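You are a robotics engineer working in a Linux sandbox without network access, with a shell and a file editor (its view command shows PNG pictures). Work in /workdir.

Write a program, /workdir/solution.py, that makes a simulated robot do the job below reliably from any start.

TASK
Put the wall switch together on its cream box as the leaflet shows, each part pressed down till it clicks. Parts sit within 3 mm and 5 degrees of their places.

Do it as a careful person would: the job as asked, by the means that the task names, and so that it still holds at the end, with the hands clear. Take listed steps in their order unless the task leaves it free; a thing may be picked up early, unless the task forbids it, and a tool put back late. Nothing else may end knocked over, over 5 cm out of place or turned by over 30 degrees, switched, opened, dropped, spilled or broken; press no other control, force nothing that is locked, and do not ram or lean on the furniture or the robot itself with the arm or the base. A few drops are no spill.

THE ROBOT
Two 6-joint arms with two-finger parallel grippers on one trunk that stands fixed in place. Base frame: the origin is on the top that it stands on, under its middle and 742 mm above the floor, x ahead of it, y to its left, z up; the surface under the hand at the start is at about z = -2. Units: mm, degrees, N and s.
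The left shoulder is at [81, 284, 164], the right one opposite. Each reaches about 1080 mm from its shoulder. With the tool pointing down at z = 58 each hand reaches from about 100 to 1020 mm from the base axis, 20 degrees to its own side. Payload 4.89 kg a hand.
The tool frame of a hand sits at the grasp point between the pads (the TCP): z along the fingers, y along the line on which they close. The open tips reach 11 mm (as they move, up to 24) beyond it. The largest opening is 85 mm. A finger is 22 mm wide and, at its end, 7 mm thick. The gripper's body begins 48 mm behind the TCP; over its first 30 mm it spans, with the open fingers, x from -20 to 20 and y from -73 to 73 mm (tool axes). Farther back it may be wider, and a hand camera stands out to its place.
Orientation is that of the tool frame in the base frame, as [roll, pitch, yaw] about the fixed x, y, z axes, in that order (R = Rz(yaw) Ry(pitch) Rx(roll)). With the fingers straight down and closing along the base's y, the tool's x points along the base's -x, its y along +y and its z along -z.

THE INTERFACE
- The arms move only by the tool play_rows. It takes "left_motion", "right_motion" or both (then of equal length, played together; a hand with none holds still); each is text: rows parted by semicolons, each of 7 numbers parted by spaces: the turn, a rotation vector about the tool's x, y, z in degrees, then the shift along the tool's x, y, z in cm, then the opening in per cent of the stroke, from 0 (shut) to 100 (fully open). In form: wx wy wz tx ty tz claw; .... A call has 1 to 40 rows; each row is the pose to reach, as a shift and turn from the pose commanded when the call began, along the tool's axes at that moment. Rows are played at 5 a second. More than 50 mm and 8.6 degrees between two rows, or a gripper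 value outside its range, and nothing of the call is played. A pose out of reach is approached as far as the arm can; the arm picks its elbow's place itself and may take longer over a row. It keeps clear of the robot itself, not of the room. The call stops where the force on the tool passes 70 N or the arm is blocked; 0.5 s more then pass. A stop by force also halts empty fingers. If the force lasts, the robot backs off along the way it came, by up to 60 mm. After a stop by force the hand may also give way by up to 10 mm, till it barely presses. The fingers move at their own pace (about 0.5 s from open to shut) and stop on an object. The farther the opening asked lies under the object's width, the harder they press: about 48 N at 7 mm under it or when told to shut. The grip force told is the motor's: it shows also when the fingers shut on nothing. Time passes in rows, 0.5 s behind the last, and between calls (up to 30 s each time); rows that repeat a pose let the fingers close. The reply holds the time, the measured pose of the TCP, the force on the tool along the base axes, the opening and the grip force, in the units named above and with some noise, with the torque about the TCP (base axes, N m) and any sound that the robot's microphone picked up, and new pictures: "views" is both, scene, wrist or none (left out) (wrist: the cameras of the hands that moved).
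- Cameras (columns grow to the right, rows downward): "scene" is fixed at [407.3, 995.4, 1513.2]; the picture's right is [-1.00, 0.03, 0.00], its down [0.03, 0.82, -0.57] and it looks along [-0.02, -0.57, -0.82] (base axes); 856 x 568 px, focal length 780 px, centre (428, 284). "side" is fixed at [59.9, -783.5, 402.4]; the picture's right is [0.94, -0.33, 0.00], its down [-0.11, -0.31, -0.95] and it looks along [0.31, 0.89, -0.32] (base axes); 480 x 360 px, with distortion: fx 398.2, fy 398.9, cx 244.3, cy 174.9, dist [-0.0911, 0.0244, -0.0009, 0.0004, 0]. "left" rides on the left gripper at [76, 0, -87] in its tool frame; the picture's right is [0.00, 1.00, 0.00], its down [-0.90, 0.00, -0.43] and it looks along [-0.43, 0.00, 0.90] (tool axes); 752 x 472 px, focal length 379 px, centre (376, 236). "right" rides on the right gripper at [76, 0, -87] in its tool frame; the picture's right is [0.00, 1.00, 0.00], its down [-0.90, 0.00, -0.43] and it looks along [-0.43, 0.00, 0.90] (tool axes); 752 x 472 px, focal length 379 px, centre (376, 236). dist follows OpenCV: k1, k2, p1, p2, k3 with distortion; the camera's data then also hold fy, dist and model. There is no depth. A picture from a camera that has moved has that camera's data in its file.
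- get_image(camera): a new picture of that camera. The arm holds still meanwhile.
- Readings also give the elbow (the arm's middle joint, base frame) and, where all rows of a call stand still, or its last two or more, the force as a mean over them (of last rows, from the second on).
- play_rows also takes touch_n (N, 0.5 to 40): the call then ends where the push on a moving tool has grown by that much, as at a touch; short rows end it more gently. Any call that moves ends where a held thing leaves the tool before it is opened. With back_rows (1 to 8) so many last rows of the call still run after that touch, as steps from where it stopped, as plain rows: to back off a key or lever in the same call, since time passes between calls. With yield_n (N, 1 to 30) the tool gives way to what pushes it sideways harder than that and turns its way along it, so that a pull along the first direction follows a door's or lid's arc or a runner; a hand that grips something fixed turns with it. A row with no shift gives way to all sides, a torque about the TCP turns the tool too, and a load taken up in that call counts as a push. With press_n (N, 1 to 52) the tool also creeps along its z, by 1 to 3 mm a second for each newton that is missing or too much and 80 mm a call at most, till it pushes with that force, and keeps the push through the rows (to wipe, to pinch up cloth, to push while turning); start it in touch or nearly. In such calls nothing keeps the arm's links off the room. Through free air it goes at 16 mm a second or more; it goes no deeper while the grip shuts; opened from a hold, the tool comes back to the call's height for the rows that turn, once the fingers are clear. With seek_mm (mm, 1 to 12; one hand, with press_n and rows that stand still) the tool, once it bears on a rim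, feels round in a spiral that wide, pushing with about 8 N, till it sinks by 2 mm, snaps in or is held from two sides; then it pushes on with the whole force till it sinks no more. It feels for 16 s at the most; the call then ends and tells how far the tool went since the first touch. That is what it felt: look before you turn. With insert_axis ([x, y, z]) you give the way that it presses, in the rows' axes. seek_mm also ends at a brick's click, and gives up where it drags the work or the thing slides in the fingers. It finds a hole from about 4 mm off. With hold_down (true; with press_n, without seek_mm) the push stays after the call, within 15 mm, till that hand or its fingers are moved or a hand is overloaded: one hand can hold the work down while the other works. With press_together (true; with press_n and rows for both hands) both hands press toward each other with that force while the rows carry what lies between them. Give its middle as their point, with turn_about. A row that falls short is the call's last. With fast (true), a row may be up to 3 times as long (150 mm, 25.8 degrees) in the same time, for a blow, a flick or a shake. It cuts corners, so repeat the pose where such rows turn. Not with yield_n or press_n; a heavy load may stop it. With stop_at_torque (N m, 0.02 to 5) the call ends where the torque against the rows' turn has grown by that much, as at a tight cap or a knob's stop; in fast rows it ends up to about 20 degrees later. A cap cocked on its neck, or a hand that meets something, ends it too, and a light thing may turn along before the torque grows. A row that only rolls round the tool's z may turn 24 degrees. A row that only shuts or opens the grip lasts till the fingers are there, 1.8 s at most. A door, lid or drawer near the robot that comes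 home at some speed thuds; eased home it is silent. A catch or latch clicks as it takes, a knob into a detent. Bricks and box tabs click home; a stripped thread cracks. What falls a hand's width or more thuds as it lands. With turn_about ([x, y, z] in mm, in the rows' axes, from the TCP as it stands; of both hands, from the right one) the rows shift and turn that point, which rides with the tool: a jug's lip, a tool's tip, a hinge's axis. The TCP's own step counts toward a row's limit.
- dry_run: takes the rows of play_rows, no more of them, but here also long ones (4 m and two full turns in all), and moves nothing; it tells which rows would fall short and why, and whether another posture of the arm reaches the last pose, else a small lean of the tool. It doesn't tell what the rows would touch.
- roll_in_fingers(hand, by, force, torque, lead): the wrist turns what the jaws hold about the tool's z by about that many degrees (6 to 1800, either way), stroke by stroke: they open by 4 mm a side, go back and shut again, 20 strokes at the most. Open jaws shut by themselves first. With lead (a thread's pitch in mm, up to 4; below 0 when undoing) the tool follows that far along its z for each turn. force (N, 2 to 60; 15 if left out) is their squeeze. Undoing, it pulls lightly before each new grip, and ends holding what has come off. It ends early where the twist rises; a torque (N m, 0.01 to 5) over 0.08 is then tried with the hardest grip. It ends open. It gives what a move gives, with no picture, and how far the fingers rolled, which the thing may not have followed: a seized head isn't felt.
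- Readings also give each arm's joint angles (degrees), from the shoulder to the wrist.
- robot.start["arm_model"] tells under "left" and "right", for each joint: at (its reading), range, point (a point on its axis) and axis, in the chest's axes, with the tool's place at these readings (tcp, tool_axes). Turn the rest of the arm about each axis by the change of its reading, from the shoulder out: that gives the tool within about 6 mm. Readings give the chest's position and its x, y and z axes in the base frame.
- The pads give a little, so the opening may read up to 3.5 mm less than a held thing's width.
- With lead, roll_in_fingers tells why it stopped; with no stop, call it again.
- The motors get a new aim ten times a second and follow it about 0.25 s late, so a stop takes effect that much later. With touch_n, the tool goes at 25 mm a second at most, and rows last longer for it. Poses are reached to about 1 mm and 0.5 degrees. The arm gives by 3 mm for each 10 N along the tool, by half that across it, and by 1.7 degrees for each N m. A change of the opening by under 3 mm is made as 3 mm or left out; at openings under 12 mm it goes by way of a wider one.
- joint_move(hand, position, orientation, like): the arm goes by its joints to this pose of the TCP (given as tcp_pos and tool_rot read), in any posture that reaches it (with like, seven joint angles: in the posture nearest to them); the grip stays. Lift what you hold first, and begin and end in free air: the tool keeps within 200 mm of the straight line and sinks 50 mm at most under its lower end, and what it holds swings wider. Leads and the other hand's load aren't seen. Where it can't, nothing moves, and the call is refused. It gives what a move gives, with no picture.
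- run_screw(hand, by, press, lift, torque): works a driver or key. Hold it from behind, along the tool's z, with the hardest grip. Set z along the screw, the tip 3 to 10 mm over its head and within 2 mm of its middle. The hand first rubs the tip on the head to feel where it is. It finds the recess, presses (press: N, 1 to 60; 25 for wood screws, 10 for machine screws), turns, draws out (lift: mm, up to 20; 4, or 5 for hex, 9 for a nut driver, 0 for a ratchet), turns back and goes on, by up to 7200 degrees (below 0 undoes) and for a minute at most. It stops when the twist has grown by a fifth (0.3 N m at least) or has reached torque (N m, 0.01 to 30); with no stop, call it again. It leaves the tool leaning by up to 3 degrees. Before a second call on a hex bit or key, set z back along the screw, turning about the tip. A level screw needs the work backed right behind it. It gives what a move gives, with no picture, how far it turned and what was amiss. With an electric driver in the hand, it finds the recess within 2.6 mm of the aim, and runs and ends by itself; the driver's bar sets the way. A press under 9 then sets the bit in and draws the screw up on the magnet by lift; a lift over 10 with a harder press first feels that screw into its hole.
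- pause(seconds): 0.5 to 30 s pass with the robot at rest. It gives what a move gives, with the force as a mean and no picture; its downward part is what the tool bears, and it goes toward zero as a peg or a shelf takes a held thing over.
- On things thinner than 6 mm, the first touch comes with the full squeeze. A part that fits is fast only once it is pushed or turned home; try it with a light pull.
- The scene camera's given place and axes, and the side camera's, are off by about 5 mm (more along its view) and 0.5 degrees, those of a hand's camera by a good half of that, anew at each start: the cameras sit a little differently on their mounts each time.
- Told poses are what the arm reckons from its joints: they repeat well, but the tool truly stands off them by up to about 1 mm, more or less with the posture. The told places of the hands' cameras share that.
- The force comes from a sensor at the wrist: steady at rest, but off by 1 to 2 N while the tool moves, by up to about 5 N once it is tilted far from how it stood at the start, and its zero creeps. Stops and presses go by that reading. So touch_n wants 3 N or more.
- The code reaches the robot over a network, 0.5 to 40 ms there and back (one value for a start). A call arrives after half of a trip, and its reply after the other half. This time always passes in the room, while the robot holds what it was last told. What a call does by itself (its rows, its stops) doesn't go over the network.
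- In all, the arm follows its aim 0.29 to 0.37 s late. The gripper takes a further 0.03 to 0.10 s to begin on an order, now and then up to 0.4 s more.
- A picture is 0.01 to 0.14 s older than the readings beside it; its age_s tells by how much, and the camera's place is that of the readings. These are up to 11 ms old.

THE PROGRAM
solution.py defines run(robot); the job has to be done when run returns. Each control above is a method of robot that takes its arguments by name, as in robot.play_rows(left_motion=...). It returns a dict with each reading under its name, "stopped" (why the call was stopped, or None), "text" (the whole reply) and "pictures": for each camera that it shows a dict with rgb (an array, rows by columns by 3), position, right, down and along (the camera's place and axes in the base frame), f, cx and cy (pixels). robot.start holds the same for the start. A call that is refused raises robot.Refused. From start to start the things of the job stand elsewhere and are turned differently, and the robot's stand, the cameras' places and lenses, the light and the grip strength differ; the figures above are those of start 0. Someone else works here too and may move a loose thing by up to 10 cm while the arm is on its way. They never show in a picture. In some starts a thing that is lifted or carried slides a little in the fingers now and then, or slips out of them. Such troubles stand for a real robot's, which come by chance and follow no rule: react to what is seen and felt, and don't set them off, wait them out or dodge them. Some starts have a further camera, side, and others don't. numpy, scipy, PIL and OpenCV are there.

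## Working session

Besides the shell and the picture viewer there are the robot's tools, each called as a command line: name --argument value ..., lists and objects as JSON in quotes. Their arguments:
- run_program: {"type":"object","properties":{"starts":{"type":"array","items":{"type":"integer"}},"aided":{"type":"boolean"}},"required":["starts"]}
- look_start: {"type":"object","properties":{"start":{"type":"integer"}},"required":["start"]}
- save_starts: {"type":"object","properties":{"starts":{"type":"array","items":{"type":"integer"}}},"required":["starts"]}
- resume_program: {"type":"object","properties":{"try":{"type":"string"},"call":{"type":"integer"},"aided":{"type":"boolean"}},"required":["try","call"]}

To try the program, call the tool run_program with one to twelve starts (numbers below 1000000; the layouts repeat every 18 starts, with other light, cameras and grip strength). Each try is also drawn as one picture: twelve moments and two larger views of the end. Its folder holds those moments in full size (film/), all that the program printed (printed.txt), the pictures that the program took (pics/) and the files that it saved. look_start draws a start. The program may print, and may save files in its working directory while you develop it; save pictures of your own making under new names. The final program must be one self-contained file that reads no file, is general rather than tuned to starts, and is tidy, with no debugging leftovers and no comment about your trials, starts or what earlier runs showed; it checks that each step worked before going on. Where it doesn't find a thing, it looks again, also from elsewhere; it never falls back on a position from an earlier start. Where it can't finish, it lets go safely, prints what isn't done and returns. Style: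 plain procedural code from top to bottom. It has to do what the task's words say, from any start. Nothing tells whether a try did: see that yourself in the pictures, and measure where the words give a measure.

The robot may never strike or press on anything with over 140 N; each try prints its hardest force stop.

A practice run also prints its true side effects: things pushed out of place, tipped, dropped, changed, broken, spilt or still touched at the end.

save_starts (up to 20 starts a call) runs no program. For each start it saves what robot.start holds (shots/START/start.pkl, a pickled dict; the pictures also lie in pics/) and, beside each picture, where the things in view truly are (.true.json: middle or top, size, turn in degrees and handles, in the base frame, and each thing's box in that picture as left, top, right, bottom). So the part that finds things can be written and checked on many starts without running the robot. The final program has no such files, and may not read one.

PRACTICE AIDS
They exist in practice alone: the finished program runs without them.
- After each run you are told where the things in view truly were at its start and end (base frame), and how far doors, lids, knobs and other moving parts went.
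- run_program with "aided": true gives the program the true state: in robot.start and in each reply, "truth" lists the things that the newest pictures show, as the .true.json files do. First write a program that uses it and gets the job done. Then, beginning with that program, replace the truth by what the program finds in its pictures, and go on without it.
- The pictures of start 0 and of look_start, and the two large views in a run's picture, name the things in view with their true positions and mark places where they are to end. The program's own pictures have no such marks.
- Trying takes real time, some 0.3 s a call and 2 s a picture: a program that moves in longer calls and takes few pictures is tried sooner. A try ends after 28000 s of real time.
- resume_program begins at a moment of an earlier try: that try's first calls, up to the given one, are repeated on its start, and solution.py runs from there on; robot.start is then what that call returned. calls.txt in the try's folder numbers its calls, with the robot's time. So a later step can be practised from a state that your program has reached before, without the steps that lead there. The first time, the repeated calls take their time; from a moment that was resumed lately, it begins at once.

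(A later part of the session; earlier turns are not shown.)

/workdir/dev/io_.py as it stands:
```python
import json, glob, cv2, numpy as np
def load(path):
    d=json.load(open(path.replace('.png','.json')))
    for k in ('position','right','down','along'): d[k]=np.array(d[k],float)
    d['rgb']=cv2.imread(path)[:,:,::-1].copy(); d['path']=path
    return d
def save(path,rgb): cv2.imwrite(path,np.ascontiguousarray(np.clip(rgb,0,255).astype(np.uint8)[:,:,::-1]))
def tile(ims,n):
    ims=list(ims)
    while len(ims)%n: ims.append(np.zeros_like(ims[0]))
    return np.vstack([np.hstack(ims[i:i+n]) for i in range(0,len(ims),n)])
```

```bash
cd /workdir && cat dev/src/40_arm.py dev/src/50_vision.py
```

```text
# ---------------------------------------------------------------- the arms

HANDS = {"left": 1, "right": -1}
OTHER = {"left": "right", "right": "left"}
SHOULDER = np.array([60.0, 420.0, 164.0])
UPPER_ARM, FOREARM, WRIST_ASIDE, WRIST_LINK, TOOL_LENGTH = 425.0, 392.0, 134.0, 100.0, 242.1
JOINT_LOW = np.array([-120, -85, 12, -50, 22, -170])
JOINT_HIGH = np.array([130, 100, 156, 235, 158, 170])
PARKED = np.array([55.0, -38, 88, 50, 90, 55])
DOWN = pose((0, 180, 0))
OPEN = 85.2


def arm_axes(hand, heading):
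    """The arm's pivot, the level direction it points in, and the direction of its offset."""
    side = HANDS[hand]
    cos, sin = np.cos(heading), np.sin(heading)
    return SHOULDER * (1, side, 1), np.array([cos, -side * sin, 0]), np.array([-sin, -side * cos, 0])


def arm_forward(hand, joints):
    """The tool's pose at these joint angles, and the links as (start, end, radius)."""
    q = np.radians(joints)
    pivot, ahead, aside = arm_axes(hand, q[0])
    elbow = pivot + UPPER_ARM * (np.sin(q[1]) * ahead + np.cos(q[1]) * UP)
    wrist = elbow + FOREARM * (np.sin(q[1] + q[2]) * ahead + np.cos(q[1] + q[2]) * UP)
    dip = q[1] + q[2] - q[3]
    link = np.cos(dip) * ahead - np.sin(dip) * UP
    tool_z = np.cos(q[4]) * aside - np.sin(q[4]) * (np.sin(dip) * ahead + np.cos(dip) * UP)
    tool_x = -np.cos(q[5]) * link + HANDS[hand] * np.sin(q[5]) * np.cross(tool_z, link)
    bend = wrist + WRIST_ASIDE * aside
    flange = bend + WRIST_LINK * link
    tool = pose(np.column_stack([tool_x, np.cross(tool_z, tool_x), tool_z]), flange + TOOL_LENGTH * tool_z)
    links = [(pivot - 120 * UP, pivot + 10 * UP, 68), (pivot, pivot + 150 * aside, 66),
             (pivot + 138 * aside, elbow + 138 * aside, 58), (elbow + 150 * aside, elbow, 64),
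             (elbow, wrist, 46), (wrist - 10 * aside, bend, 48), (bend - 15 * link, flange, 48),
             (flange - 20 * tool_z, flange + 130 * tool_z, 44)]
    return tool, links


def arm_inverse(hand, tool):
    """The joint angles for a tool pose, elbow up, or None if it is out of easy reach."""
    side = HANDS[hand]
    tool_x, tool_z = tool[:3, 0], tool[:3, 2]
    flange = tool[:3, 3] - TOOL_LENGTH * tool_z - SHOULDER * (1, side, 1)
    radius = np.hypot(flange[0], flange[1])
    if radius < WRIST_ASIDE + 20:
        return None
    heading = np.arctan2(-side * flange[1], flange[0]) - np.arcsin(WRIST_ASIDE / radius)
    _, ahead, aside = arm_axes(hand, heading)
    dip = np.arctan2(-tool_z @ ahead, -tool_z[2])
    link = np.cos(dip) * ahead - np.sin(dip) * UP
    wrist = flange - WRIST_LINK * link
    out, height = wrist @ ahead, wrist[2]
    cosine = (out ** 2 + height ** 2 - UPPER_ARM ** 2 - FOREARM ** 2) / (2 * UPPER_ARM * FOREARM)
    if abs(cosine) > 1:
        return None
    elbow = np.arccos(cosine)
    lift = np.arctan2(out, height) - np.arctan2(FOREARM * np.sin(elbow), UPPER_ARM + FOREARM * cosine)
    roll = np.arctan2(-side * tool[:3, 1] @ link, -tool_x @ link)
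    joints = np.degrees([heading, lift, elbow, lift + elbow - dip, np.arccos(tool_z @ aside), roll])
    return joints if ((joints > JOINT_LOW) & (joints < JOINT_HIGH)).all() else None


def swing(hand, start, end):
    """Tool poses along the way on which all joints turn evenly from start to end."""
    count = int(np.abs((end - start) * (1, 1, 1, 0.5, 0.5, 0.25)).max()) + 2
    fine = [arm_forward(hand, start + (end - start) * k / count)[0] for k in range(count + 1)]
    poses = [fine[0]]
    for before, here in zip(fine[1:], fine[2:]):
        distance, angle = apart(poses[-1], here)
        if distance > 44 or angle > 8:
            poses.append(before)
    return poses[1:] + [fine[-1]]


def tool_pose(reading, hand):
    turn = Rotation.from_euler("xyz", reading[hand + "_tool_rot"], degrees=True)
    return pose(turn.as_matrix(), reading[hand + "_tcp_pos"])


def joints_of(reading, hand):
    return np.delete(reading[hand + "_joint angles"], 2)


# ---------------------------------------------------------------- seeing

# How well a brightness, relative to the bench round it, suits each colour of plastic.
TONES = {"white": ((-0.7, -0.2, 0.2), (0, 0.5, 1)),
         "grey": ((-1.0, -0.45, 0.12, 0.42), (0.2, 1, 1, 0)),
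         "black": ((-0.35, 0.25), (1, 0))}


def ramp(values, zero, one):
    return np.clip((values - zero) / (one - zero), 0, 1)


def smooth(image, sigma):
    return cv2.GaussianBlur(image, (0, 0), sigma)


def pixels(view, points):
    """Where points, given in the camera's frame, lie in its picture."""
    return points[..., :2] / np.maximum(points[..., 2:], 1) * view["f"] + view["centre"]


def sample(image, spots):
    """The image's values at a two-dimensional array of spots; zero outside it."""
    return cv2.remap(image, spots.astype(np.float32), None, cv2.INTER_LINEAR)


def chroma(rgb):
    light = np.log(smooth(rgb.astype(np.float32), 1.0) + 6)
    return light[..., ::2] - light[..., 1:2]


def strokes(image):
    """Thin edges, each pixel holding its strength times the cosine and sine of twice its direction."""
    along_x, along_y = (cv2.Sobel(image, -1, dx, 1 - dx, scale=1 / 8) for dx in (1, 0))
    xx, yy, xy = (np.einsum("ijk,ijk->ij", a, b) for a, b in ((along_x,) * 2, (along_y,) * 2, (along_x, along_y)))
    strength, twice = np.sqrt(np.hypot(xx - yy, 2 * xy)), np.arctan2(2 * xy, xx - yy)
    spots = np.dstack(np.meshgrid(*(np.arange(size, dtype=np.float32) for size in strength.shape[::-1])))
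    across = np.dstack([np.cos(twice / 2), np.sin(twice / 2)])
    crest = (strength >= sample(strength, spots + across)) & (strength > sample(strength, spots - across))
    return -np.dstack([np.cos(twice), np.sin(twice)]) * (crest * ramp(strength, 0.02, 0.08))[..., None]


def plain_view(picture, mount):
    """A picture prepared for matching edges."""
    axes = Rotation.from_matrix(np.column_stack([picture[axis] for axis in ("right", "down", "along")]))
    image = smooth(picture["rgb"].astype(np.float32), 0.6)
    return {"place": pose(axes.as_matrix(), picture["position"]) @ mount, "f": np.float32(picture["f"]),
            "centre": np.float32([picture["cx"] - 0.5, picture["cy"] - 0.5]), "image": image,
            "strokes": strokes(np.log(image + 25)), "free": np.ones(image.shape[:2], np.uint8)}


def learn_colours(pictures):
    """The hues that one camera gives to colourless things, the board and the bench, and the board's darkness."""
    hues = np.vstack([chroma(picture["rgb"])[::6, ::6].reshape(-1, 2) for picture in pictures])
    light = np.log(np.concatenate([picture["rgb"][::6, ::6, 1].ravel() for picture in pictures]) + 15.0)
    centres = np.array([(-0.03, 0.0), (-0.36, 0.0), np.percentile(hues, (70, 30), axis=0).diagonal()])
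    for _ in range(6):
        nearest = norm(hues[:, None] - centres, axis=2).argmin(1)
        centres = np.array([np.median(hues[nearest == k], axis=0) if (nearest == k).any() else centres[k]
                            for k in range(3)])
    darker = np.median(light[nearest == 2]) - np.median(light[nearest == 1]) if (nearest == 1).any() else 0.4
    return centres, darker


def add_colours(view, picture, centres, darker):
    """Adds maps of what is teal, what is colourless, and how bright each spot is for the light it lies in."""
    shares = (chroma(picture["rgb"]) - np.float32(centres[0])) @ np.float32(inv(centres[1:] - centres[0]))
    teal, wood = ramp(shares[..., 0], 0.35, 0.6), ramp(shares[..., 1], 0.2, 0.4)
    light = np.log(view["image"][..., 1] + 15)
    bench = teal + ramp(shares[..., 1], 0.6, 0.8)
    sums = np.dstack([bench * (light + np.float32(darker) * (teal - 0.5)), bench])
    sums = smooth(cv2.resize(sums, None, fx=1 / 8, fy=1 / 8, interpolation=cv2.INTER_AREA), 5)
    sums += 0.01 * sums.mean((0, 1)) + 1e-9
    view.update(teal=teal, colourless=(1 - teal) * (1 - wood),
                tone=light - cv2.resize(sums[..., 0] / sums[..., 1], light.shape[::-1]))


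def colour_map(view, colour):
    if colour in TONES:
        return view["colourless"] * np.interp(view["tone"], *TONES[colour]).astype(np.float32)
    return view[colour] if colour else np.zeros(view["free"].shape, np.float32)


def hulls(place, blocks):
    """Cuboids as clouds of points in the base frame."""
    return [apply(place, block_skin(corners, 40)) for corners in blocks]


def without(views, clouds, margin=1):
    """The views with all that these convex clouds of points cover taken out of account."""
    result = []
    for view in views:
        free, to_camera = view["free"].copy(), inv(view["place"])
        for cloud in clouds:
            points = apply(to_camera, cloud)
            points = points[points[:, 2] > 15]
            if len(points) > 2:
                hull = cv2.convexHull(np.rint(pixels(view, points)).astype(np.int32))
                cv2.fillConvexPoly(free, hull, 0)
                cv2.polylines(free, [hull], True, 0, 2 * margin + 1)
        result.append({**view, "free": free})
    return result


def layered(views, colour, blur):
    """The views, each with an image that holds its edges and one colour, blurred, and what is in sight."""
    result = []
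    for view in views:
        edges = smooth(view["strokes"], blur) * np.float32(2.5 * blur)
        edges /= np.maximum(1, np.hypot(edges[..., :1], edges[..., 1:]))
        free = view["free"].astype(np.float32)
        layers = np.dstack([edges, smooth(colour_map(view, colour), blur / 2), free]) * free[..., None]
        result.append({**view, "layers": layers})
    return result


def in_sight(shape, view, seen):
    """Which of these poses, given in the camera's frame, put the thing at least partly into the picture."""
    middle = seen[:, :3, :3] @ shape["middle"] + seen[:, :3, 3]
    return (np.abs(middle[:, :2]) < middle[:, 2:] * view["centre"] / view["f"] + shape["radius"]).all(1)


def rate(shape, views, places, whole=False):
    """How well the layered views show a thing at each pose, from 0 to 1; with whole, most of it must be in sight."""
    hits, weights = np.zeros((2, len(places), 3))
    share = np.zeros(len(places))
    edges = shape["splits"][1]
    for view in views:
        seen = (inv(view["place"]) @ places).astype(np.float32)
        rows = np.flatnonzero(in_sight(shape, view, seen))
        if not len(rows):
            continue
        turns, shifts = seen[rows, :3, :3].transpose(0, 2, 1), seen[rows, :3, 3]
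        eyes = -np.einsum("nij,nj->ni", turns, shifts) - shape["middle"]
        points, along = shape["samples"] @ turns + shifts[:, None], shape["along"] @ turns
        values = sample(view["layers"], pixels(view, points))
        weight = shape["counts"][np.argmax(eyes @ DIRECTIONS.T, axis=1)] * values[..., 3]
        depthward = along[..., 2] / np.maximum(points[:, :edges, 2], 1)
        x, y = (along[..., k] - points[:, :edges, k] * depthward for k in (0, 1))
        length = np.hypot(x, y) + 1e-6
        found = values[..., 2]
        found[:, :edges] = (values[:, :edges, 0] * (x * x - y * y) + values[:, :edges, 1] * 2 * x * y) / length ** 2
        weight[:, :edges] *= length
        hits[rows] += np.add.reduceat(found * weight, shape["splits"], axis=1)
        weights[rows] += np.add.reduceat(weight, shape["splits"], axis=1)
        share[rows] = np.maximum(share[rows], values[..., 3].mean(1))
    on_edge, inside, rim = (hits / (weights + 0.15 * np.add.reduceat(shape["counts"].mean(0), shape["splits"]))).T
    scores = 0.6 * on_edge + 0.4 * (inside - rim) if shape["colour"] else on_edge
    return scores * ramp(share, 0.1, 0.7) if whole else scores


def nudged(places, steps):
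    """Poses turned about their own origins by the first three numbers of a step and shifted by the rest."""
    result = np.array(np.broadcast_to(places, (len(steps), 4, 4)))
    result[:, :3, :3] = Rotation.from_rotvec(steps[:, :3], degrees=True).as_matrix() @ result[:, :3, :3]
    result[:, :3, 3] += steps[:, 3:]
    return result


def nearest_edges(view, spots, across, reach):
    """How far along across the nearest clear edge lies from each spot, and how clear it is."""
    offsets = np.arange(-reach - 1, reach + 1.01, 0.5)
    track = spots[:, None] + offsets[:, None] * across[:, None]
    profile = sum(sample(view["image"], track + k * across[:, None, ::-1] * (1, -1)) for k in (-1.5, 0, 1.5)) / 3
    slope = norm(profile[:, 2:] - profile[:, :-2], axis=2) / (profile.mean((1, 2))[:, None] + 25)
    before, here, after, offsets = slope[:, :-2], slope[:, 1:-1], slope[:, 2:], offsets[2:-2]
    merit = (here > before) * (here >= after) * np.minimum(here, 0.25) ** 0.7 * np.exp(-1.4 * (offsets / reach) ** 2)
    best = np.arange(len(spots)), merit.argmax(1)
    between = (before[best] - after[best]) / np.minimum(before[best] - 2 * here[best] + after[best], -1e-6)
    return offsets[best[1]] + np.clip(between, -1, 1) / 4, (merit[best] > 0) * ramp(here[best], 0.025, 0.1)


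def fit(shape, views, place, spread, reaches=(5, 4, 3, 2, 2)):
    """Draws a pose onto the edges in the views; spread tells how freely it may turn and shift."""
    total, start = np.zeros(6), place
    firmness = np.maximum(spread, 1e-3) ** -2.0
    for reach in reaches:
        rows = []
        for view in views:
            seen = inv(view["place"]) @ place
            points = apply(seen, shape["edges"][:, 0])
            shown = np.flatnonzero(sample(view["free"], pixels(view, points)[None])[0] * (points[:, 2] > 15))
            own = shape["edges"][shown, 0]
            shown = shown[~ray_hits(own, inv(seen)[:3, 3] - own, shape["blocks"], -0.6)]
            if len(shown) < 5:
                continue
            points = points[shown]
            spots = pixels(view, points)
            along = pixels(view, points + shape["edges"][shown, 1] @ seen[:3, :3].T) - spots
            across = along[:, ::-1] * (1, -1) / (norm(along, axis=1, keepdims=True) + 1e-9)
            depthward = -np.sum(across * points[:, :2], axis=1) / points[:, 2]
            pull = np.column_stack([across, depthward]) * view["f"] / points[:, 2:] @ view["place"][:3, :3].T
            twist = np.radians(np.cross(shape["edges"][shown, 0] @ place[:3, :3].T, pull))
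            rows.append(np.column_stack([twist, pull, *nearest_edges(view, spots, across, reach)]))
        if not rows:
            break
        rows, step = np.vstack(rows), np.zeros(6)
        effect, offset, clear = rows[:, :6], rows[:, 6], rows[:, 7]
        for share in (0.6, 0.6, 0.25, 0.25, 0.25):
            weight = clear / (1 + ((offset - effect @ step) / (share * reach)) ** 2) ** 2 / 2
            step = np.linalg.solve(effect.T * weight @ effect + np.diag(firmness),
                                   effect.T @ (weight * offset) - firmness * total)
        total += step
        place = nudged(start, total[None])[0]
    return place


def distinct(shape, places, scores, count):
    """The best poses, leaving out those that fill nearly the same room as a better one."""
    chosen, outlines = [], np.zeros((0, len(shape["corners"]), 3))
    for place in places[np.argsort(-scores)[:20 * count]]:
        twins = [apply(place @ yawed(angle), shape["corners"]) for angle in (0, 180)]
        if all((np.abs(outlines - twin).max((1, 2)) > 3).all() for twin in twins):
            chosen.append(place)
            outlines = np.vstack([outlines, twins[:1]])
        if len(chosen) == count:
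            break
    return np.array(chosen)


def search(shape, views, starts, spread, blur=3.0, count=40, whole=False):
    """The pose near any of the starts at which the views show a thing best, and how well they do."""
    random, spread, places = np.random.default_rng(0), np.array(spread, float), np.array(starts)
    views = [view for view in views if in_sight(shape, view, inv(view["place"]) @ places).any()]
    coarse, fine = layered(views, shape["colour"], blur), layered(views, shape["colour"], 1.0)
    places = distinct(shape, places, rate(shape, coarse, places, whole), count)
    for scale in (1, 1, 0.6, 0.35):
        steps = random.normal(size=(len(places), 30, 6)) * spread * scale
        steps[:, 0] = 0
        trials = nudged(np.repeat(places, 30, axis=0), steps.reshape(-1, 6))
        scores = rate(shape, coarse, trials, whole).reshape(-1, 30)
        places, scores = trials[30 * np.arange(len(places)) + scores.argmax(1)], scores.max(1)
    places = np.array([fit(shape, views, place, spread) for place in distinct(shape, places, scores, count // 5 + 1)])
    best = places[rate(shape, fine, places, whole).argmax()]
    places = np.array([fit(shape, views, best, spread, (2, 2))]
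                      + [fit(shape, views, place, spread) for place in nudged(best, random.normal(size=(4, 6)) * spread / 2)])
    scores = rate(shape, fine, places, whole)
    return places[scores.argmax()], scores.max()


def find_mount(pictures, tool):
    """How a camera truly sits against its told place, from where it sees the pads of its open fingers."""
    views = [plain_view(picture, np.eye(4)) for picture in pictures]
    face, tip = OPEN / 2, 10.4
    pad = np.array([[(-11, 0, -30), (-11, 0, -4)], [(-7, 0, 0), (7, 0, 0)], [(11, 1, -3.3), (11, 6, -3.3)],
                    [(11, 6.43, -36), (11, 6.43, -4)], [(11, 1.31, -36), (11, 1.31, -4)],
                    [(11, 2, -37.6), (11, 6.5, -37.6)]]) + (0, face, tip)
    lines = apply(inv(views[-1]["place"]) @ tool, np.vstack([pad, pad * (1, -1, 1)]))
    shifts = grid(*[np.arange(-12.5, 12.6, 1.25)] * 3)
    place, score = search(make_shape(None, [block(1, 1, -9, -8)], lines),
                          [{**view, "place": np.eye(4)} for view in views],
                          [pose(at=shift) for shift in shifts], (0.25, 0.25, 0.25, 0.7, 0.7, 0.7))
    return inv(place), score
```

```bash
cd /workdir && cat dev/src/60_finding.py dev/src/70_planning.py
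```

```text
# ---------------------------------------------------------------- finding the things

# The ways each part may come to rest, as turns from upright; the likelier ones are named more often.
MODULE_RESTS = [(0, 0, 0)] * 2 + [(0, 90, 0)] * 4 + [(90, 0, 0), (180, 0, 0)]
RESTS = {"cover": [(0, 0, 0)], "frame": [(0, 0, 0)], "outlet": MODULE_RESTS, "mechanism": MODULE_RESTS,
         "rocker": [(0, 0, 0)] * 3 + [(0, 35, 0), (25, 0, 0), (0, 90, 0), (180, 0, 0)]}
SURE = 0.5


def link_cloud(start, end, radius):
    """Points round a link of an arm."""
    return (np.linspace(start, end, 8)[:, None] + (radius + 4) * DIRECTIONS[::8]).reshape(-1, 3)


def make_view(job, hand, reading):
    """A hand camera's picture, calibrated, with its colours sorted and the robot itself blanked out."""
    picture = reading["pictures"][hand]
    view = plain_view(picture, job["mount"][hand])
    add_colours(view, picture, *job["colours"][hand])
    clouds = hulls(tool_pose(reading, hand), hand_blocks(reading[hand + "_gripper_width"])[:-4])
    clouds += [cloud for place, blocks in STAND for cloud in hulls(place, blocks)]
    clouds += [link_cloud(*link) for arm in HANDS for link in arm_forward(arm, joints_of(reading, arm))[1]]
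    return without([view], clouds)[0]


def clouds_of(things):
    return [cloud for kind, place in things for cloud in hulls(place, SHAPES[kind]["blocks"])]


def fixed_clouds(board, leaflet):
    """The nest round the box, and the leaflet with the stand behind it."""
    stand = apply(leaflet @ pose((-60, 0, 0)), block_skin(block(424, 200, -6, 0, y=100), 40))
    return hulls(board, SHAPES["board"]["blocks"][1:5]) + [np.vstack(clouds_of([("leaflet", leaflet)]) + [stand])]


def scattered(place, spread, count):
    """Poses spread evenly, by so much either way, round one."""
    return nudged(place, np.random.default_rng(0).uniform(-1, 1, (count, 6)) * spread)


def find_board(views):
    starts = scattered(yawed(-90, (220, -20, 3)), (0, 0, 28, 100, 190, 8), 12000)
    rough = search(SHAPES["board"], views, starts, (0, 0, 1, 4, 8, 3), 8)[0]
    return search(SHAPES["board"], views, scattered(rough, (0, 0, 1, 4, 20, 6), 2000), (0, 0, 0.3, 2, 2, 2))


def find_leaflet(job, views):
    foot = yawed(-90, (370, -20, job["bench"] + 5.5)) @ pose((60, 0, 0))
    rough = search(SHAPES["leaflet"], views, scattered(foot, (0, 0, 35, 110, 220, 0), 9000), (0, 0, 1, 4, 8, 0), 8)[0]
    return search(SHAPES["leaflet"], views, scattered(rough, (0, 0, 1, 5, 20, 0), 1000), (0, 0, 0.3, 2, 2, 0))


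def darkness(views, place, marks, beside):
    """How much darker marks on a part's face are than points beside them; None if no view shows them."""
    found = []
    for view in views:
        seen = inv(view["place"]) @ place
        eye = inv(seen)[:3, 3] - marks[0]
        where = pixels(view, apply(seen, [marks, beside]))
        if eye[2] > 0.45 * norm(eye) and sample(view["free"], where).all():
            dark, light = sample(view["image"], where)[..., 0].mean(1)
            found.append(np.log((light + 10) / (dark + 10)))
    return max(found, key=abs) if found else None


def right_way_round(kind, views, place):
    """Settles by a part's marks what its outline leaves open: the outlet's side, the rocker's face."""
    if kind == "outlet":
        middle_hole = grid((2.2, 2.8), (-0.6, 0.6), [19.5])
        if (darkness(views, place, middle_hole, middle_hole * (-1, 1, 1)) or 0) < 0:
            return place @ yawed(180)
    if kind == "rocker":
        faces = [place, place @ pose((180, 0, 0), (0, 0, 5))]
        upper, lower = sorted(faces, key=lambda face: -face[2, 2])
        dashes = darkness(views, upper, grid((-2, 0, 2), (-16, 16), [6.5]), grid((-2, 0, 2), (-13, 13), [6.5]))
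        return place if dashes is None else upper if dashes > 0.035 else lower
    return place


def small_steps(kind):
    """A spread of turns and shifts that move a part's corners by a couple of mm."""
    return np.array([150 / SHAPES[kind]["radius"]] * 3 + [2] * 3)


def hunt(job, kind, views, last_seen=None):
    """The pose anywhere on the bench at which the views best show a part of this kind, and how well they do."""
    shape, random, count = SHAPES[kind], np.random.default_rng(0), 6000
    xs, ys = np.arange(-20, 560, 3), np.arange(-600, 600, 3)
    spots = grid(xs, ys, [job["bench"] + 20])
    sums = np.zeros((len(xs), len(ys), 2), np.float32)
    for view in views:
        where = pixels(view, apply(inv(view["place"]), spots)).reshape(len(xs), len(ys), 2)
        sums += sample(np.dstack([colour_map(view, shape["colour"]) * view["free"], view["free"]]), where)
    likely = smooth(sums[..., 0] / (sums[..., 1] + 0.3), shape["radius"] / 9).ravel().astype(float) ** 3 + 1e-12
    rests = np.array([pose(turn) for turn in RESTS[kind]])[random.integers(len(RESTS[kind]), size=count)]
    starts = nudged(rests, random.normal(size=(count, 6)) * (1.3, 1.3, 0, 0, 0, 0) * small_steps(kind))
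    starts = nudged(starts, random.uniform(-180, 180, (count, 6)) * (0, 0, 1, 0, 0, 0))
    starts[:, :2, 3] = spots[random.choice(len(spots), count, p=likely / likely.sum()), :2]
    starts[:, 2, 3] = job["bench"] + random.uniform(0, 9, count) - (starts[:, 2, :3] @ shape["corners"].T).min(1)
    if last_seen is not None:
        starts = np.concatenate([starts, [last_seen], scattered(last_seen, 1.5 * small_steps(kind), 500)])
    place, score = search(shape, views, starts, small_steps(kind), 3 if last_seen is None else 4, whole=True)
    return right_way_round(kind, views, place), score


# ---------------------------------------------------------------- planning

# Where each part can be gripped: the axis that the fingers close along, and the piece between them.
# A part is put in by the first of its grips; the others serve to turn it or to fetch it out of a tight spot.
GRIPS = {"frame": [(0, block(25.4, 34, -7.5, 7.5))],
         "mechanism": [(1, block(22, 45, -4, 16)), (0, block(22, 45, -4, 16)), (2, block(19, 38, -16, 16))],
         "outlet": [(1, block(22, 45, -7.8, 19.5)), (0, block(22, 45, -7.8, 19.5)), (2, block(19, 38, -19.5, 19.5))],
         "rocker": [(1, block(22, 44.8, -0.5, 6.5)), (0, block(22, 44.8, -0.5, 6.5))],
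         "cover": [(1, block(104, 74.6, -6, 6.5))] + [(1, block(56, 14.4, -1.5, 6.5, y=30 * s)) for s in SIDES]}
DEPTHS = {"frame": (9, 6), "mechanism": (8, 12, 16, 20), "outlet": (8, 12, 16, 20), "rocker": (4, 5.5, 8, 12),
          "cover": (5, 8)}


def make_solids(bodies, links=()):
    """Cuboids and round links, packed for measuring distances."""
    rows = [(apply(place, (low + high) / 2), place[:3, :3], (high - low) / 2, 0)
            for place, blocks in bodies for low, high in np.array(blocks, float)]
    rows += [((start + end) / 2, np.linalg.svd([end - start])[2].T, (norm(end - start) / 2, 0, 0), radius)
             for start, end, radius in links]
    return [np.array(column, float) for column in zip(*rows)]


def distances(solids, points):
    """The signed distance of each solid from each point."""
    centres, turns, halves, radii = solids
    beyond = np.abs((points - centres[:, None]) @ turns) - halves[:, None]
    return norm(np.maximum(beyond, 0), axis=2) + np.minimum(beyond.max(2), 0) - radii[:, None]


def touches(solids, points, margin):
    """Whether any of the points comes within margin of a solid."""
    middle = points.mean(0, keepdims=True)
    near = distances(solids, middle)[:, 0] < norm(points - middle, axis=1).max() + margin
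    return near.any() and distances([column[near] for column in solids], points).min() < margin


def built(job):
    """The box and the parts that sit in it."""
    return [("box", job["box"])] + [(kind, job["box"] @ seat) for kind, seat in job["done"]]


def surroundings(job, other_joints, hand, leaving_out=None):
    """All that one arm must keep clear of. Until the things are found, it keeps well above them."""
    bodies = STAND + [(np.eye(4), [block(600, 3000, 740, 1500, x=680)]
                       + [block(1500, 500, -50, 290, y=890 * s) for s in SIDES])]
    if job["box"] is None:
        bodies += [(np.eye(4), [block(3000, 3000, -50, 110), block(600, 3000, 0, 270, x=640)])]
    else:
        things = [("board", job["board"]), ("leaflet", job["leaflet"])] + built(job)
        things += [(part["kind"], part["place"]) for part in job["loose"] if part is not leaving_out]
        bodies += [(place, SHAPES[kind]["blocks"]) for kind, place in things]
        bodies += [(np.eye(4), [block(3000, 3000, -200, job["bench"])]),
                   (job["leaflet"], [block(420, 220, -170, 0, y=110)])]
    parked, links = arm_forward(OTHER[hand], other_joints)
    return make_solids(bodies + [(parked, [block(165, 150, -150, 25, x=24)])], links)


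@functools.lru_cache(maxsize=None)
def hand_points(width):
    """Points on the hand in groups, each with the room it gets beyond that asked for the fingertips."""
    blocks = hand_blocks(width)
    groups = [(blocks[0:8:2], 3.5, 0), (blocks[1:8:2], 3.5, 0), (blocks[8:-5], 10, 2), (blocks[-5:], 14, 5)]
    return [(np.vstack([block_skin(corners, spacing) for corners in group]), extra) for group, spacing, extra in groups]


def hand_clear(solids, tool, width, margin):
    return not any(touches(solids, apply(tool, points), margin + extra) for points, extra in hand_points(round(width)))


def posture(job, hand, tool):
    """The joint angles for a tool pose, unless the robot has turned down a posture like it."""
    joints = arm_inverse(hand, tool)
    if joints is None or any(np.abs(joints - refused).max() < 10 for refused in job["refused"][hand]):
        return None
    return joints


def is_clear(job, solids, hand, tool, width, margin, load=None):
    """Whether the arm can stand at this pose, with the points of load in its hand, and touch nothing."""
    joints = posture(job, hand, tool)
    if joints is None or not hand_clear(solids, tool, width, margin):
        return False
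    links = arm_forward(hand, joints)[1]
    own = make_solids([], links[:5])
    if load is not None and any(touches(group, apply(tool, load), margin) for group in (solids, own)):
        return False
    return hand_clear(own, tool, width, 0) and not any(
        touches(solids, np.linspace(start, end, 8), radius + 8) for start, end, radius in links[3:])


@functools.lru_cache(maxsize=None)
def grasps_of(kind):
    """Ways to hold a part: the tool's pose in the part's frame, the width, the area held, and if fit to put it in."""
    result = []
    for number, (axis, corners) in enumerate(GRIPS[kind]):
        low, high = np.array(corners, float)
        face = grid(*[[0] if k == axis else np.arange(0.25, high[k] - low[k], 0.5) - (high[k] - low[k]) / 2
                      for k in range(3)])
        closing, width = np.eye(3)[axis], high[axis] - low[axis]
        asides = (0, -10, 10, -22, 22, -36, 36) if kind == "cover" else (0, -4, 4, -9, 9, -15, 15)
        for angle, depth, aside in itertools.product(range(0, 360, 10), DEPTHS[kind], asides):
            ahead = pose(closing * angle)[:3, :3] @ ((1, 0, 0) if axis == 2 else -UP)
            across = np.cross(closing, ahead)
            tips = ahead * ((face @ ahead).min() - 0.25 + depth) + across * aside
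            area = 0.25 * np.sum(((face - tips) @ ahead < 0) & (np.abs((face - tips) @ across) < 10))
            if area >= 60:
                tool = pose(np.column_stack([across, closing, ahead]), (low + high) / 2 + tips - ahead * fingertip(width))
                final = number == 0 and angle == 0 and abs(aside) <= asides[2]
                flaw = 4000 / area + abs(aside) * (3 if final else 0.5) + 25 * bool(number)
                result += [{"tool": tool @ yawed(turn), "width": width, "flaw": flaw, "final": final} for turn in (0, 180)]
    return result


def lean_of(tool):
    return angle_between(tool[:3, 2], -UP)


def strain(joints, before):
    """How awkward a posture is, and how far from the one before."""
    return (max(0, joints[2] - 145) + max(0, abs(joints[4] - 90) - 50) + max(0, abs(joints[5]) - 150)
            + np.abs(joints - before).max() / 12)


def backed_off(tool, by):
    """A pose above a grasp, reached by sliding in the plane of the pads."""
    way = UP - tool[:3, 1] * tool[2, 1]
    return shifted(tool, by * way / norm(way))


def can_reach_in(job, solids, hand, tool, width, margin):
    """Whether open fingers can get from above to a grasp, or away from it."""
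    return all(is_clear(job, solids, hand, backed_off(tool, by), width, margin) for by in (0, 55, 7, 16, 30))


def picks(job, part, place, gap, final, rest=None):
    """The ways to pick a part up at place, best first; with rest, those that also let it be laid down that way."""
    options = []
    for grasp in grasps_of(part["kind"]):
        tool = place @ grasp["tool"]
        leans = np.array([lean_of(tool), 0 if rest is None else lean_of(rest @ grasp["tool"])])
        if leans.max() < 64 and (grasp["final"] or not final):
            for hand in HANDS:
                joints = posture(job, hand, tool)
                if joints is not None:
                    cost = grasp["flaw"] + np.sum(leans ** 2) / 40 + strain(joints, joints_of(job["reading"], hand))
                    options.append((cost + 8 * (hand != job["hand"]), hand, grasp))
    others = {hand: surroundings(job, PARKED, hand, part) for hand in HANDS}
    itself = make_solids([(place, SHAPES[part["kind"]]["blocks"])])
    for _, hand, grasp in sorted(options, key=lambda option: option[0]):
        tool, opening = place @ grasp["tool"], min(OPEN, grasp["width"] + 2 * gap)
        if (hand_clear(others[hand], tool, grasp["width"], gap / 3) and hand_clear(itself, tool, opening, 1.5)
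                and can_reach_in(job, others[hand], hand, tool, opening, gap / 3)):
            yield {**grasp, "hand": hand, "opening": opening}


def seat_for(job, part, hold, seat):
    """The pose of a part in its seat, whichever way round this hold can put it there; else None."""
    hand, solids = hold["hand"], surroundings(job, PARKED, hold["hand"], part)
    options = []
    for turn in (0,) if part["kind"] == "outlet" else (0, 180):
        place = job["box"] @ seat @ yawed(turn)
        tool = shifted(place @ hold["tool"], 2 * UP)
        if can_reach_in(job, solids, hand, tool, min(OPEN, hold["width"] + 8), 0):
            options.append((strain(posture(job, hand, tool), joints_of(job["reading"], hand)), turn))
    return seat @ yawed(min(options)[1]) if options else None


def free_places(job, part, rest):
    """Poses on open, level ground where a part can be laid down in this attitude."""
    corners = apply(rest, SHAPES[part["kind"]]["corners"])
    spots = grid(np.arange(90, 440, 15), np.arange(-360, 361, 15), [job["bench"] + 4])
    off_board = (np.abs(apply(inv(job["board"]), spots)[:, :2]) - (345, 55)).max(1)
    size = np.abs(corners[:, :2]).max()
    solids = surroundings(job, PARKED, "left", part)
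    walls = [column[solids[2][:, 0] < 340] for column in solids]
    room = distances(walls, spots + 8 * UP).min(0) - size
    cost = norm(spots - part["place"][:3, 3], axis=1) / 8 + np.maximum(0, 55 - room)
    cost[(room < 22) | ((off_board > -27) & (off_board < size + 10))] = np.inf
    spots[:, 2] = job["bench"] + 8 * (off_board < 0) - corners[:, 2].min()
    result = []
    while np.isfinite(cost.min()) and len(result) < 250:
        best = cost.argmin()
        result += [(cost[best], yawed(yaw, spots[best]) @ rest) for yaw in range(0, 360, 20)]
        cost[norm(spots - spots[best], axis=1) < 50] = np.inf
    return result


def lay_downs(job, part, hold, places):
    """Those of the places at which this hold can lay a part down and let go, best first."""
    hand, solids = hold["hand"], surroundings(job, PARKED, hold["hand"], part)
    opening, before = min(OPEN, hold["width"] + 12), arm_inverse(hand, part["place"] @ hold["tool"])
    options = []
    for cost, place in places:
        joints = posture(job, hand, place @ hold["tool"])
        if joints is not None:
            options.append((cost + 2 * strain(joints, joints if before is None else before), place))
    for _, place in sorted(options, key=lambda option: option[0])[:60]:
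        tool = place @ hold["tool"]
        if hand_clear(solids, tool, hold["width"], 2) and can_reach_in(job, solids, hand, tool, opening, 2):
            yield place


def plan(job, part, place, seat, moves=2):
    """How to pick a part up at place, and where to take it: its seat, or else a place from which that gets easier.

    The hold that is returned has the place under "via" if the part has to be laid down first.
    """
    for gap in (6, 3):
        for hold in picks(job, part, place, gap, True):
            if seat_for(job, part, hold, seat) is not None:
                return hold
    turns = [(0, 0, 0)] + [(0, 90 * s, 0) for s in SIDES if moves > 1 and (0, 90, 0) in RESTS[part["kind"]]]
    for gap, turn in itertools.product((6, 3), turns if moves else []):
        places = free_places(job, part, pose(turn))
        for hold in itertools.islice(picks(job, part, place, gap, False, pose(turn)), 25):
            for via in itertools.islice(lay_downs(job, part, hold, places), 4):
                if plan(job, part, via, seat, 1 if any(turn) else 0):
                    return {**hold, "via": via}
    return None
```

```bash
cd /workdir && cat dev/off.py dev/t_find.py dev/surv.py && sed -n '/def play/,$p' dev/old_40_arm.py && cat dev/exp_survey.py
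```

```text
import sys,time,pickle,glob; sys.path.insert(0,'/workdir/dev')
from io_ import *
import surv
for f in sorted(glob.glob('/workdir/dev/src/*.py')): exec(compile(open(f).read(),f,'exec'))
np.set_printoptions(precision=2,suppress=True,linewidth=200)
def overlay(view,shape,place,out=300,g=.8,half=None,text=''):
    seen=inv(view['place'])@place; P=shape['edges'][:,0]; ok=~ray_hits(P,inv(seen)[:3,3]-P,shape['blocks'],-.6); U=pixels(view,apply(seen,P))
    u=(U.min(0)+U.max(0))/2
    if half is None: half=(U.max(0)-U.min(0)).max()/2*1.2+6
    s=out/(2*half); M=np.array([[s,0,out/2-s*u[0]],[0,s,out/2-s*u[1]]])
    img=view['image'].copy(); img[view['free']==0]*=(.8,.8,1.2)
    im=(255*(np.clip(cv2.warpAffine(img,M,(out,out),flags=cv2.INTER_CUBIC),0,255)/255.)**g).astype(np.uint8)
    for q in U[ok]: cv2.circle(im,tuple(np.round((M[:,:2]@q+M[:,2])*16).astype(int)),10,(255,0,0),-1,cv2.LINE_AA,4)
    cv2.putText(im,text,(3,14),0,.5,(0,0,0),3); cv2.putText(im,text,(3,14),0,.5,(255,255,0),1)
    return im
def fake_reading(d,w=85.2):
    h=d['hand']; T=surv.camT(d)@inv(surv.MOUNT[h]); q=arm_inverse(h,T)
    return {'pictures':{h:d},h+'_tool_rot':Rotation.from_matrix(T[:3,:3]).as_euler('xyz',degrees=True),h+'_tcp_pos':T[:3,3],h+'_gripper_width':w,h+'_joint angles':np.insert(q,2,0),OTHER[h]+'_joint angles':np.insert([25,-38,88,50,90,25],2,0)}
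NAME={'cover':'cover plate','frame':'support frame','outlet':'slim outlet insert','mechanism':'switch mechanism','rocker':'rocker key','box':'surface box','board':'wall switch board','leaflet':'wall switch leaflet'}
def bestview(V,p):
    def sc(v):
        Q=apply(inv(v['place']),p[:3,3]); u=pixels(v,Q); return -norm(Q)+1000*float(sample(cv2.erode(v['free'],np.ones((15,15))),u[None,None])[0,0])
    return max(V,key=sc)
exec(open('/workdir/dev/off.py').read())
R=pickle.load(open('dev/survcal.pkl','rb')); ims=[]; OUT={}; ext=[]
for s in map(int,sys.argv[1:]):
    t0=time.time(); job={'mount':{h:R[s,h][0] for h in HANDS},'colours':{h:R[s,h][1] for h in HANDS}}
    V=V0=[make_view(job,d['hand'],fake_reading(d)) for d in surv.pics(s)]; T=surv.truth(s); msg=f'{s}: '
    def rep(kind,p,sc,off=(0,0,0)):
        global msg
        c=apply(p,off); o=min([o for o in T if o['name']==NAME[kind]],key=lambda o:norm(c-o['centre']))
        e=norm(c-o['centre']); tl=angle_between(p[:3,2],UP)-o['tilt']-(60 if kind=='leaflet' else 0)
        msg+=f"{kind[:3]} {sc:.2f} {e:.1f}/{tl:.0f}{'!!' if e>3 or abs(tl)>6 else ''} | "
    B,sc=find_board(V); rep('board',B,sc,(0,0,1)); job['bench']=B[2,3]-8
    X,sc=search(SHAPES['box'],V,[B@pose(at=(0,0,36))],(0,0,.5,1,1,1),2,1); rep('box',X,sc,(0,0,-18)); V=without(V,clouds_of([('box',X)]))
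    L,sc=find_leaflet(job,V); rep('leaflet',L,sc,(0,158.2,-20)); V=without(V,fixed_clouds(B,L))
    parts=[]
    for kind in ('cover','frame','outlet','mechanism','mechanism','rocker','rocker'):
        p,sc=hunt(job,kind,V); rep(kind,p,sc); ims.append(overlay(bestview(V0,p),SHAPES[kind],p,220,text=f'{s} {kind} {sc:.2f}')); V=without(V,clouds_of([(kind,p)])); parts.append((kind,p))
    for kind in (RESTS if len(sys.argv)<8 else ()):
        p,sc=hunt(job,kind,V); msg+=' %.2f'%sc; ext.append(overlay(bestview(V,p),SHAPES[kind],p,260,text=f'{s} {kind[:3]} {sc:.2f} {p[:3,3].astype(int)}'))
    print(msg,round(time.time()-t0),flush=True); OUT[s]=dict(board=B,box=X,leaflet=L,parts=parts)
save('dev/m1.png',tile(ims[:63],7))
if len(OUT)==18: pickle.dump(OUT,open('dev/scenes.pkl','wb'))
if ext: save('dev/m2.png',tile(ext,5))
from core import *
import pickle
G=[6.43,1.31,3.33,37.61,11,0]
def truth(s):
    T=pickle.load(open(f'/workdir/runs/00{5 if s<9 else 6}_start{s}/truth.pkl','rb')); D={}
    for t in T:
        for o in t: D[(o['name'],tuple(o['centre']))]=o
    return list(D.values())
def pics(s):
    P=sorted(glob.glob(f'/workdir/runs/00{5 if s<9 else 6}_start{s}/pics/*.png'))
    V=[load(p) for p in P if not p.split('/')[-1].startswith('000')]
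    for d in V: d['hand']='left' if 'left' in d['path'] else 'right'
    return V
def calib(V):
    for h in MOUNT:
        F=[d for d in V if d['hand']==h]
        x,rms,_=gfit([0]*6,[.3]*3+[3]*3,lambda x:[(d,inv(MOUNT[h]@pose(x[:3],x[3:])),fingers(G,tip=10.4),[]) for d in F],Ls=(24,20,16,14,12,10,8,6,4,3,2,2))
        print(h,x,round(rms,2),F[0]['f'],end='  ')
        for d in F: d['T']=camT(d)@pose(x[:3],x[3:]); fmask(d)
    print()
def ortho(d,T,x0,x1,y0,y1,r):
    X,Y=np.meshgrid(np.arange(x0,x1,r),np.arange(y0,y1,r)); P=np.stack([X,Y,0*X],-1)
    im=samp(d['rgb'],pix(d,app(inv(d['T'])@T,P))).copy()
    for x in range(int(np.ceil(x0/20))*20,x1,20): cv2.line(im,(int((x-x0)/r),0),(int((x-x0)/r),12),(255,0,0)); cv2.putText(im,str(x),(int((x-x0)/r)-14,24),0,.35,(255,0,0))
    for y in range(int(np.ceil(y0/20))*20,y1,20): cv2.line(im,(0,int((y-y0)/r)),(12,int((y-y0)/r)),(255,0,0)); cv2.putText(im,str(y),(14,int((y-y0)/r)+4),0,.35,(255,0,0))
    for x in range(int(np.ceil(x0/10))*10,x1,10):
        for y in range(int(np.ceil(y0/10))*10,y1,10): im[min(int(round((y-y0)/r)),len(im)-1),min(int(round((x-x0)/r)),im.shape[1]-1)]=(255,0,0)
    return im
def play(job, hand, poses, width=None, **options):
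    """Moves a hand through poses and keeps track of its commanded pose. Returns the last reply."""
    if width is not None:
        job["width"][hand] = width
    claw = np.clip(100 * job["width"][hand] / OPEN, 0, 100)
    rows = [job["aim"][hand]]
    for place in poses:
        rows += line(rows[-1], place, 46, 8.3)
    while len(rows) > 1:
        count = 1
        while count < min(40, len(rows) - 1) and apart(rows[0], rows[count])[1] < 150:
            count += 1
        steps = [inv(rows[0]) @ row for row in rows[1:count + 1]]
        text = "; ".join(" ".join("%.4f" % v for v in (*turn_of(s), *s[:3, 3] / 10, claw)) for s in steps)
        reply = job["robot"].play_rows(**{hand + "_motion": text}, **options)
        job["reading"] = reply
        job["aim"][hand] = rows[count]
        rows = rows[count:]
    return reply


import pickle
def run(robot):
    job={"robot":robot,"reading":robot.start,"width":dict(left=OPEN,right=OPEN),"aim":{}}
    for h in HANDS:
        job["aim"][h]=measured(job,h)
    def go(h,T,**k):
        r=play(job,h,swing(h,arm_inverse(h,job["aim"][h]),arm_inverse(h,T))+[T],**k)
        e=apart(T,measured(job,h))
        if e[0]>2 or r['stopped']: print('ERR',h,T[:3,3].round(),np.round(e,1),r['stopped'])
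        return r
    for h in HANDS:
        T=job["aim"][h].copy(); T[2,3]=max(T[2,3],330); play(job,h,[T])
        go(h,pose(at=(270,330*HANDS[h],340))@DOWN)
    go('right',arm_forward('right',PARKED)[0])
    T=[]
    for h in HANDS:
        for x,y in ((300,400),(220,290),(300,180),(220,60)):
            R=pose((0,25,0))@DOWN
            r=go(h,pose(at=np.array([x,y*HANDS[h],350])-apply(R,(76,0,-87)))@R,views='wrist'); T.append(r['truth'])
        if h=='left': go(h,arm_forward(h,PARKED)[0])
    pickle.dump(T,open('truth.pkl','wb'))
```

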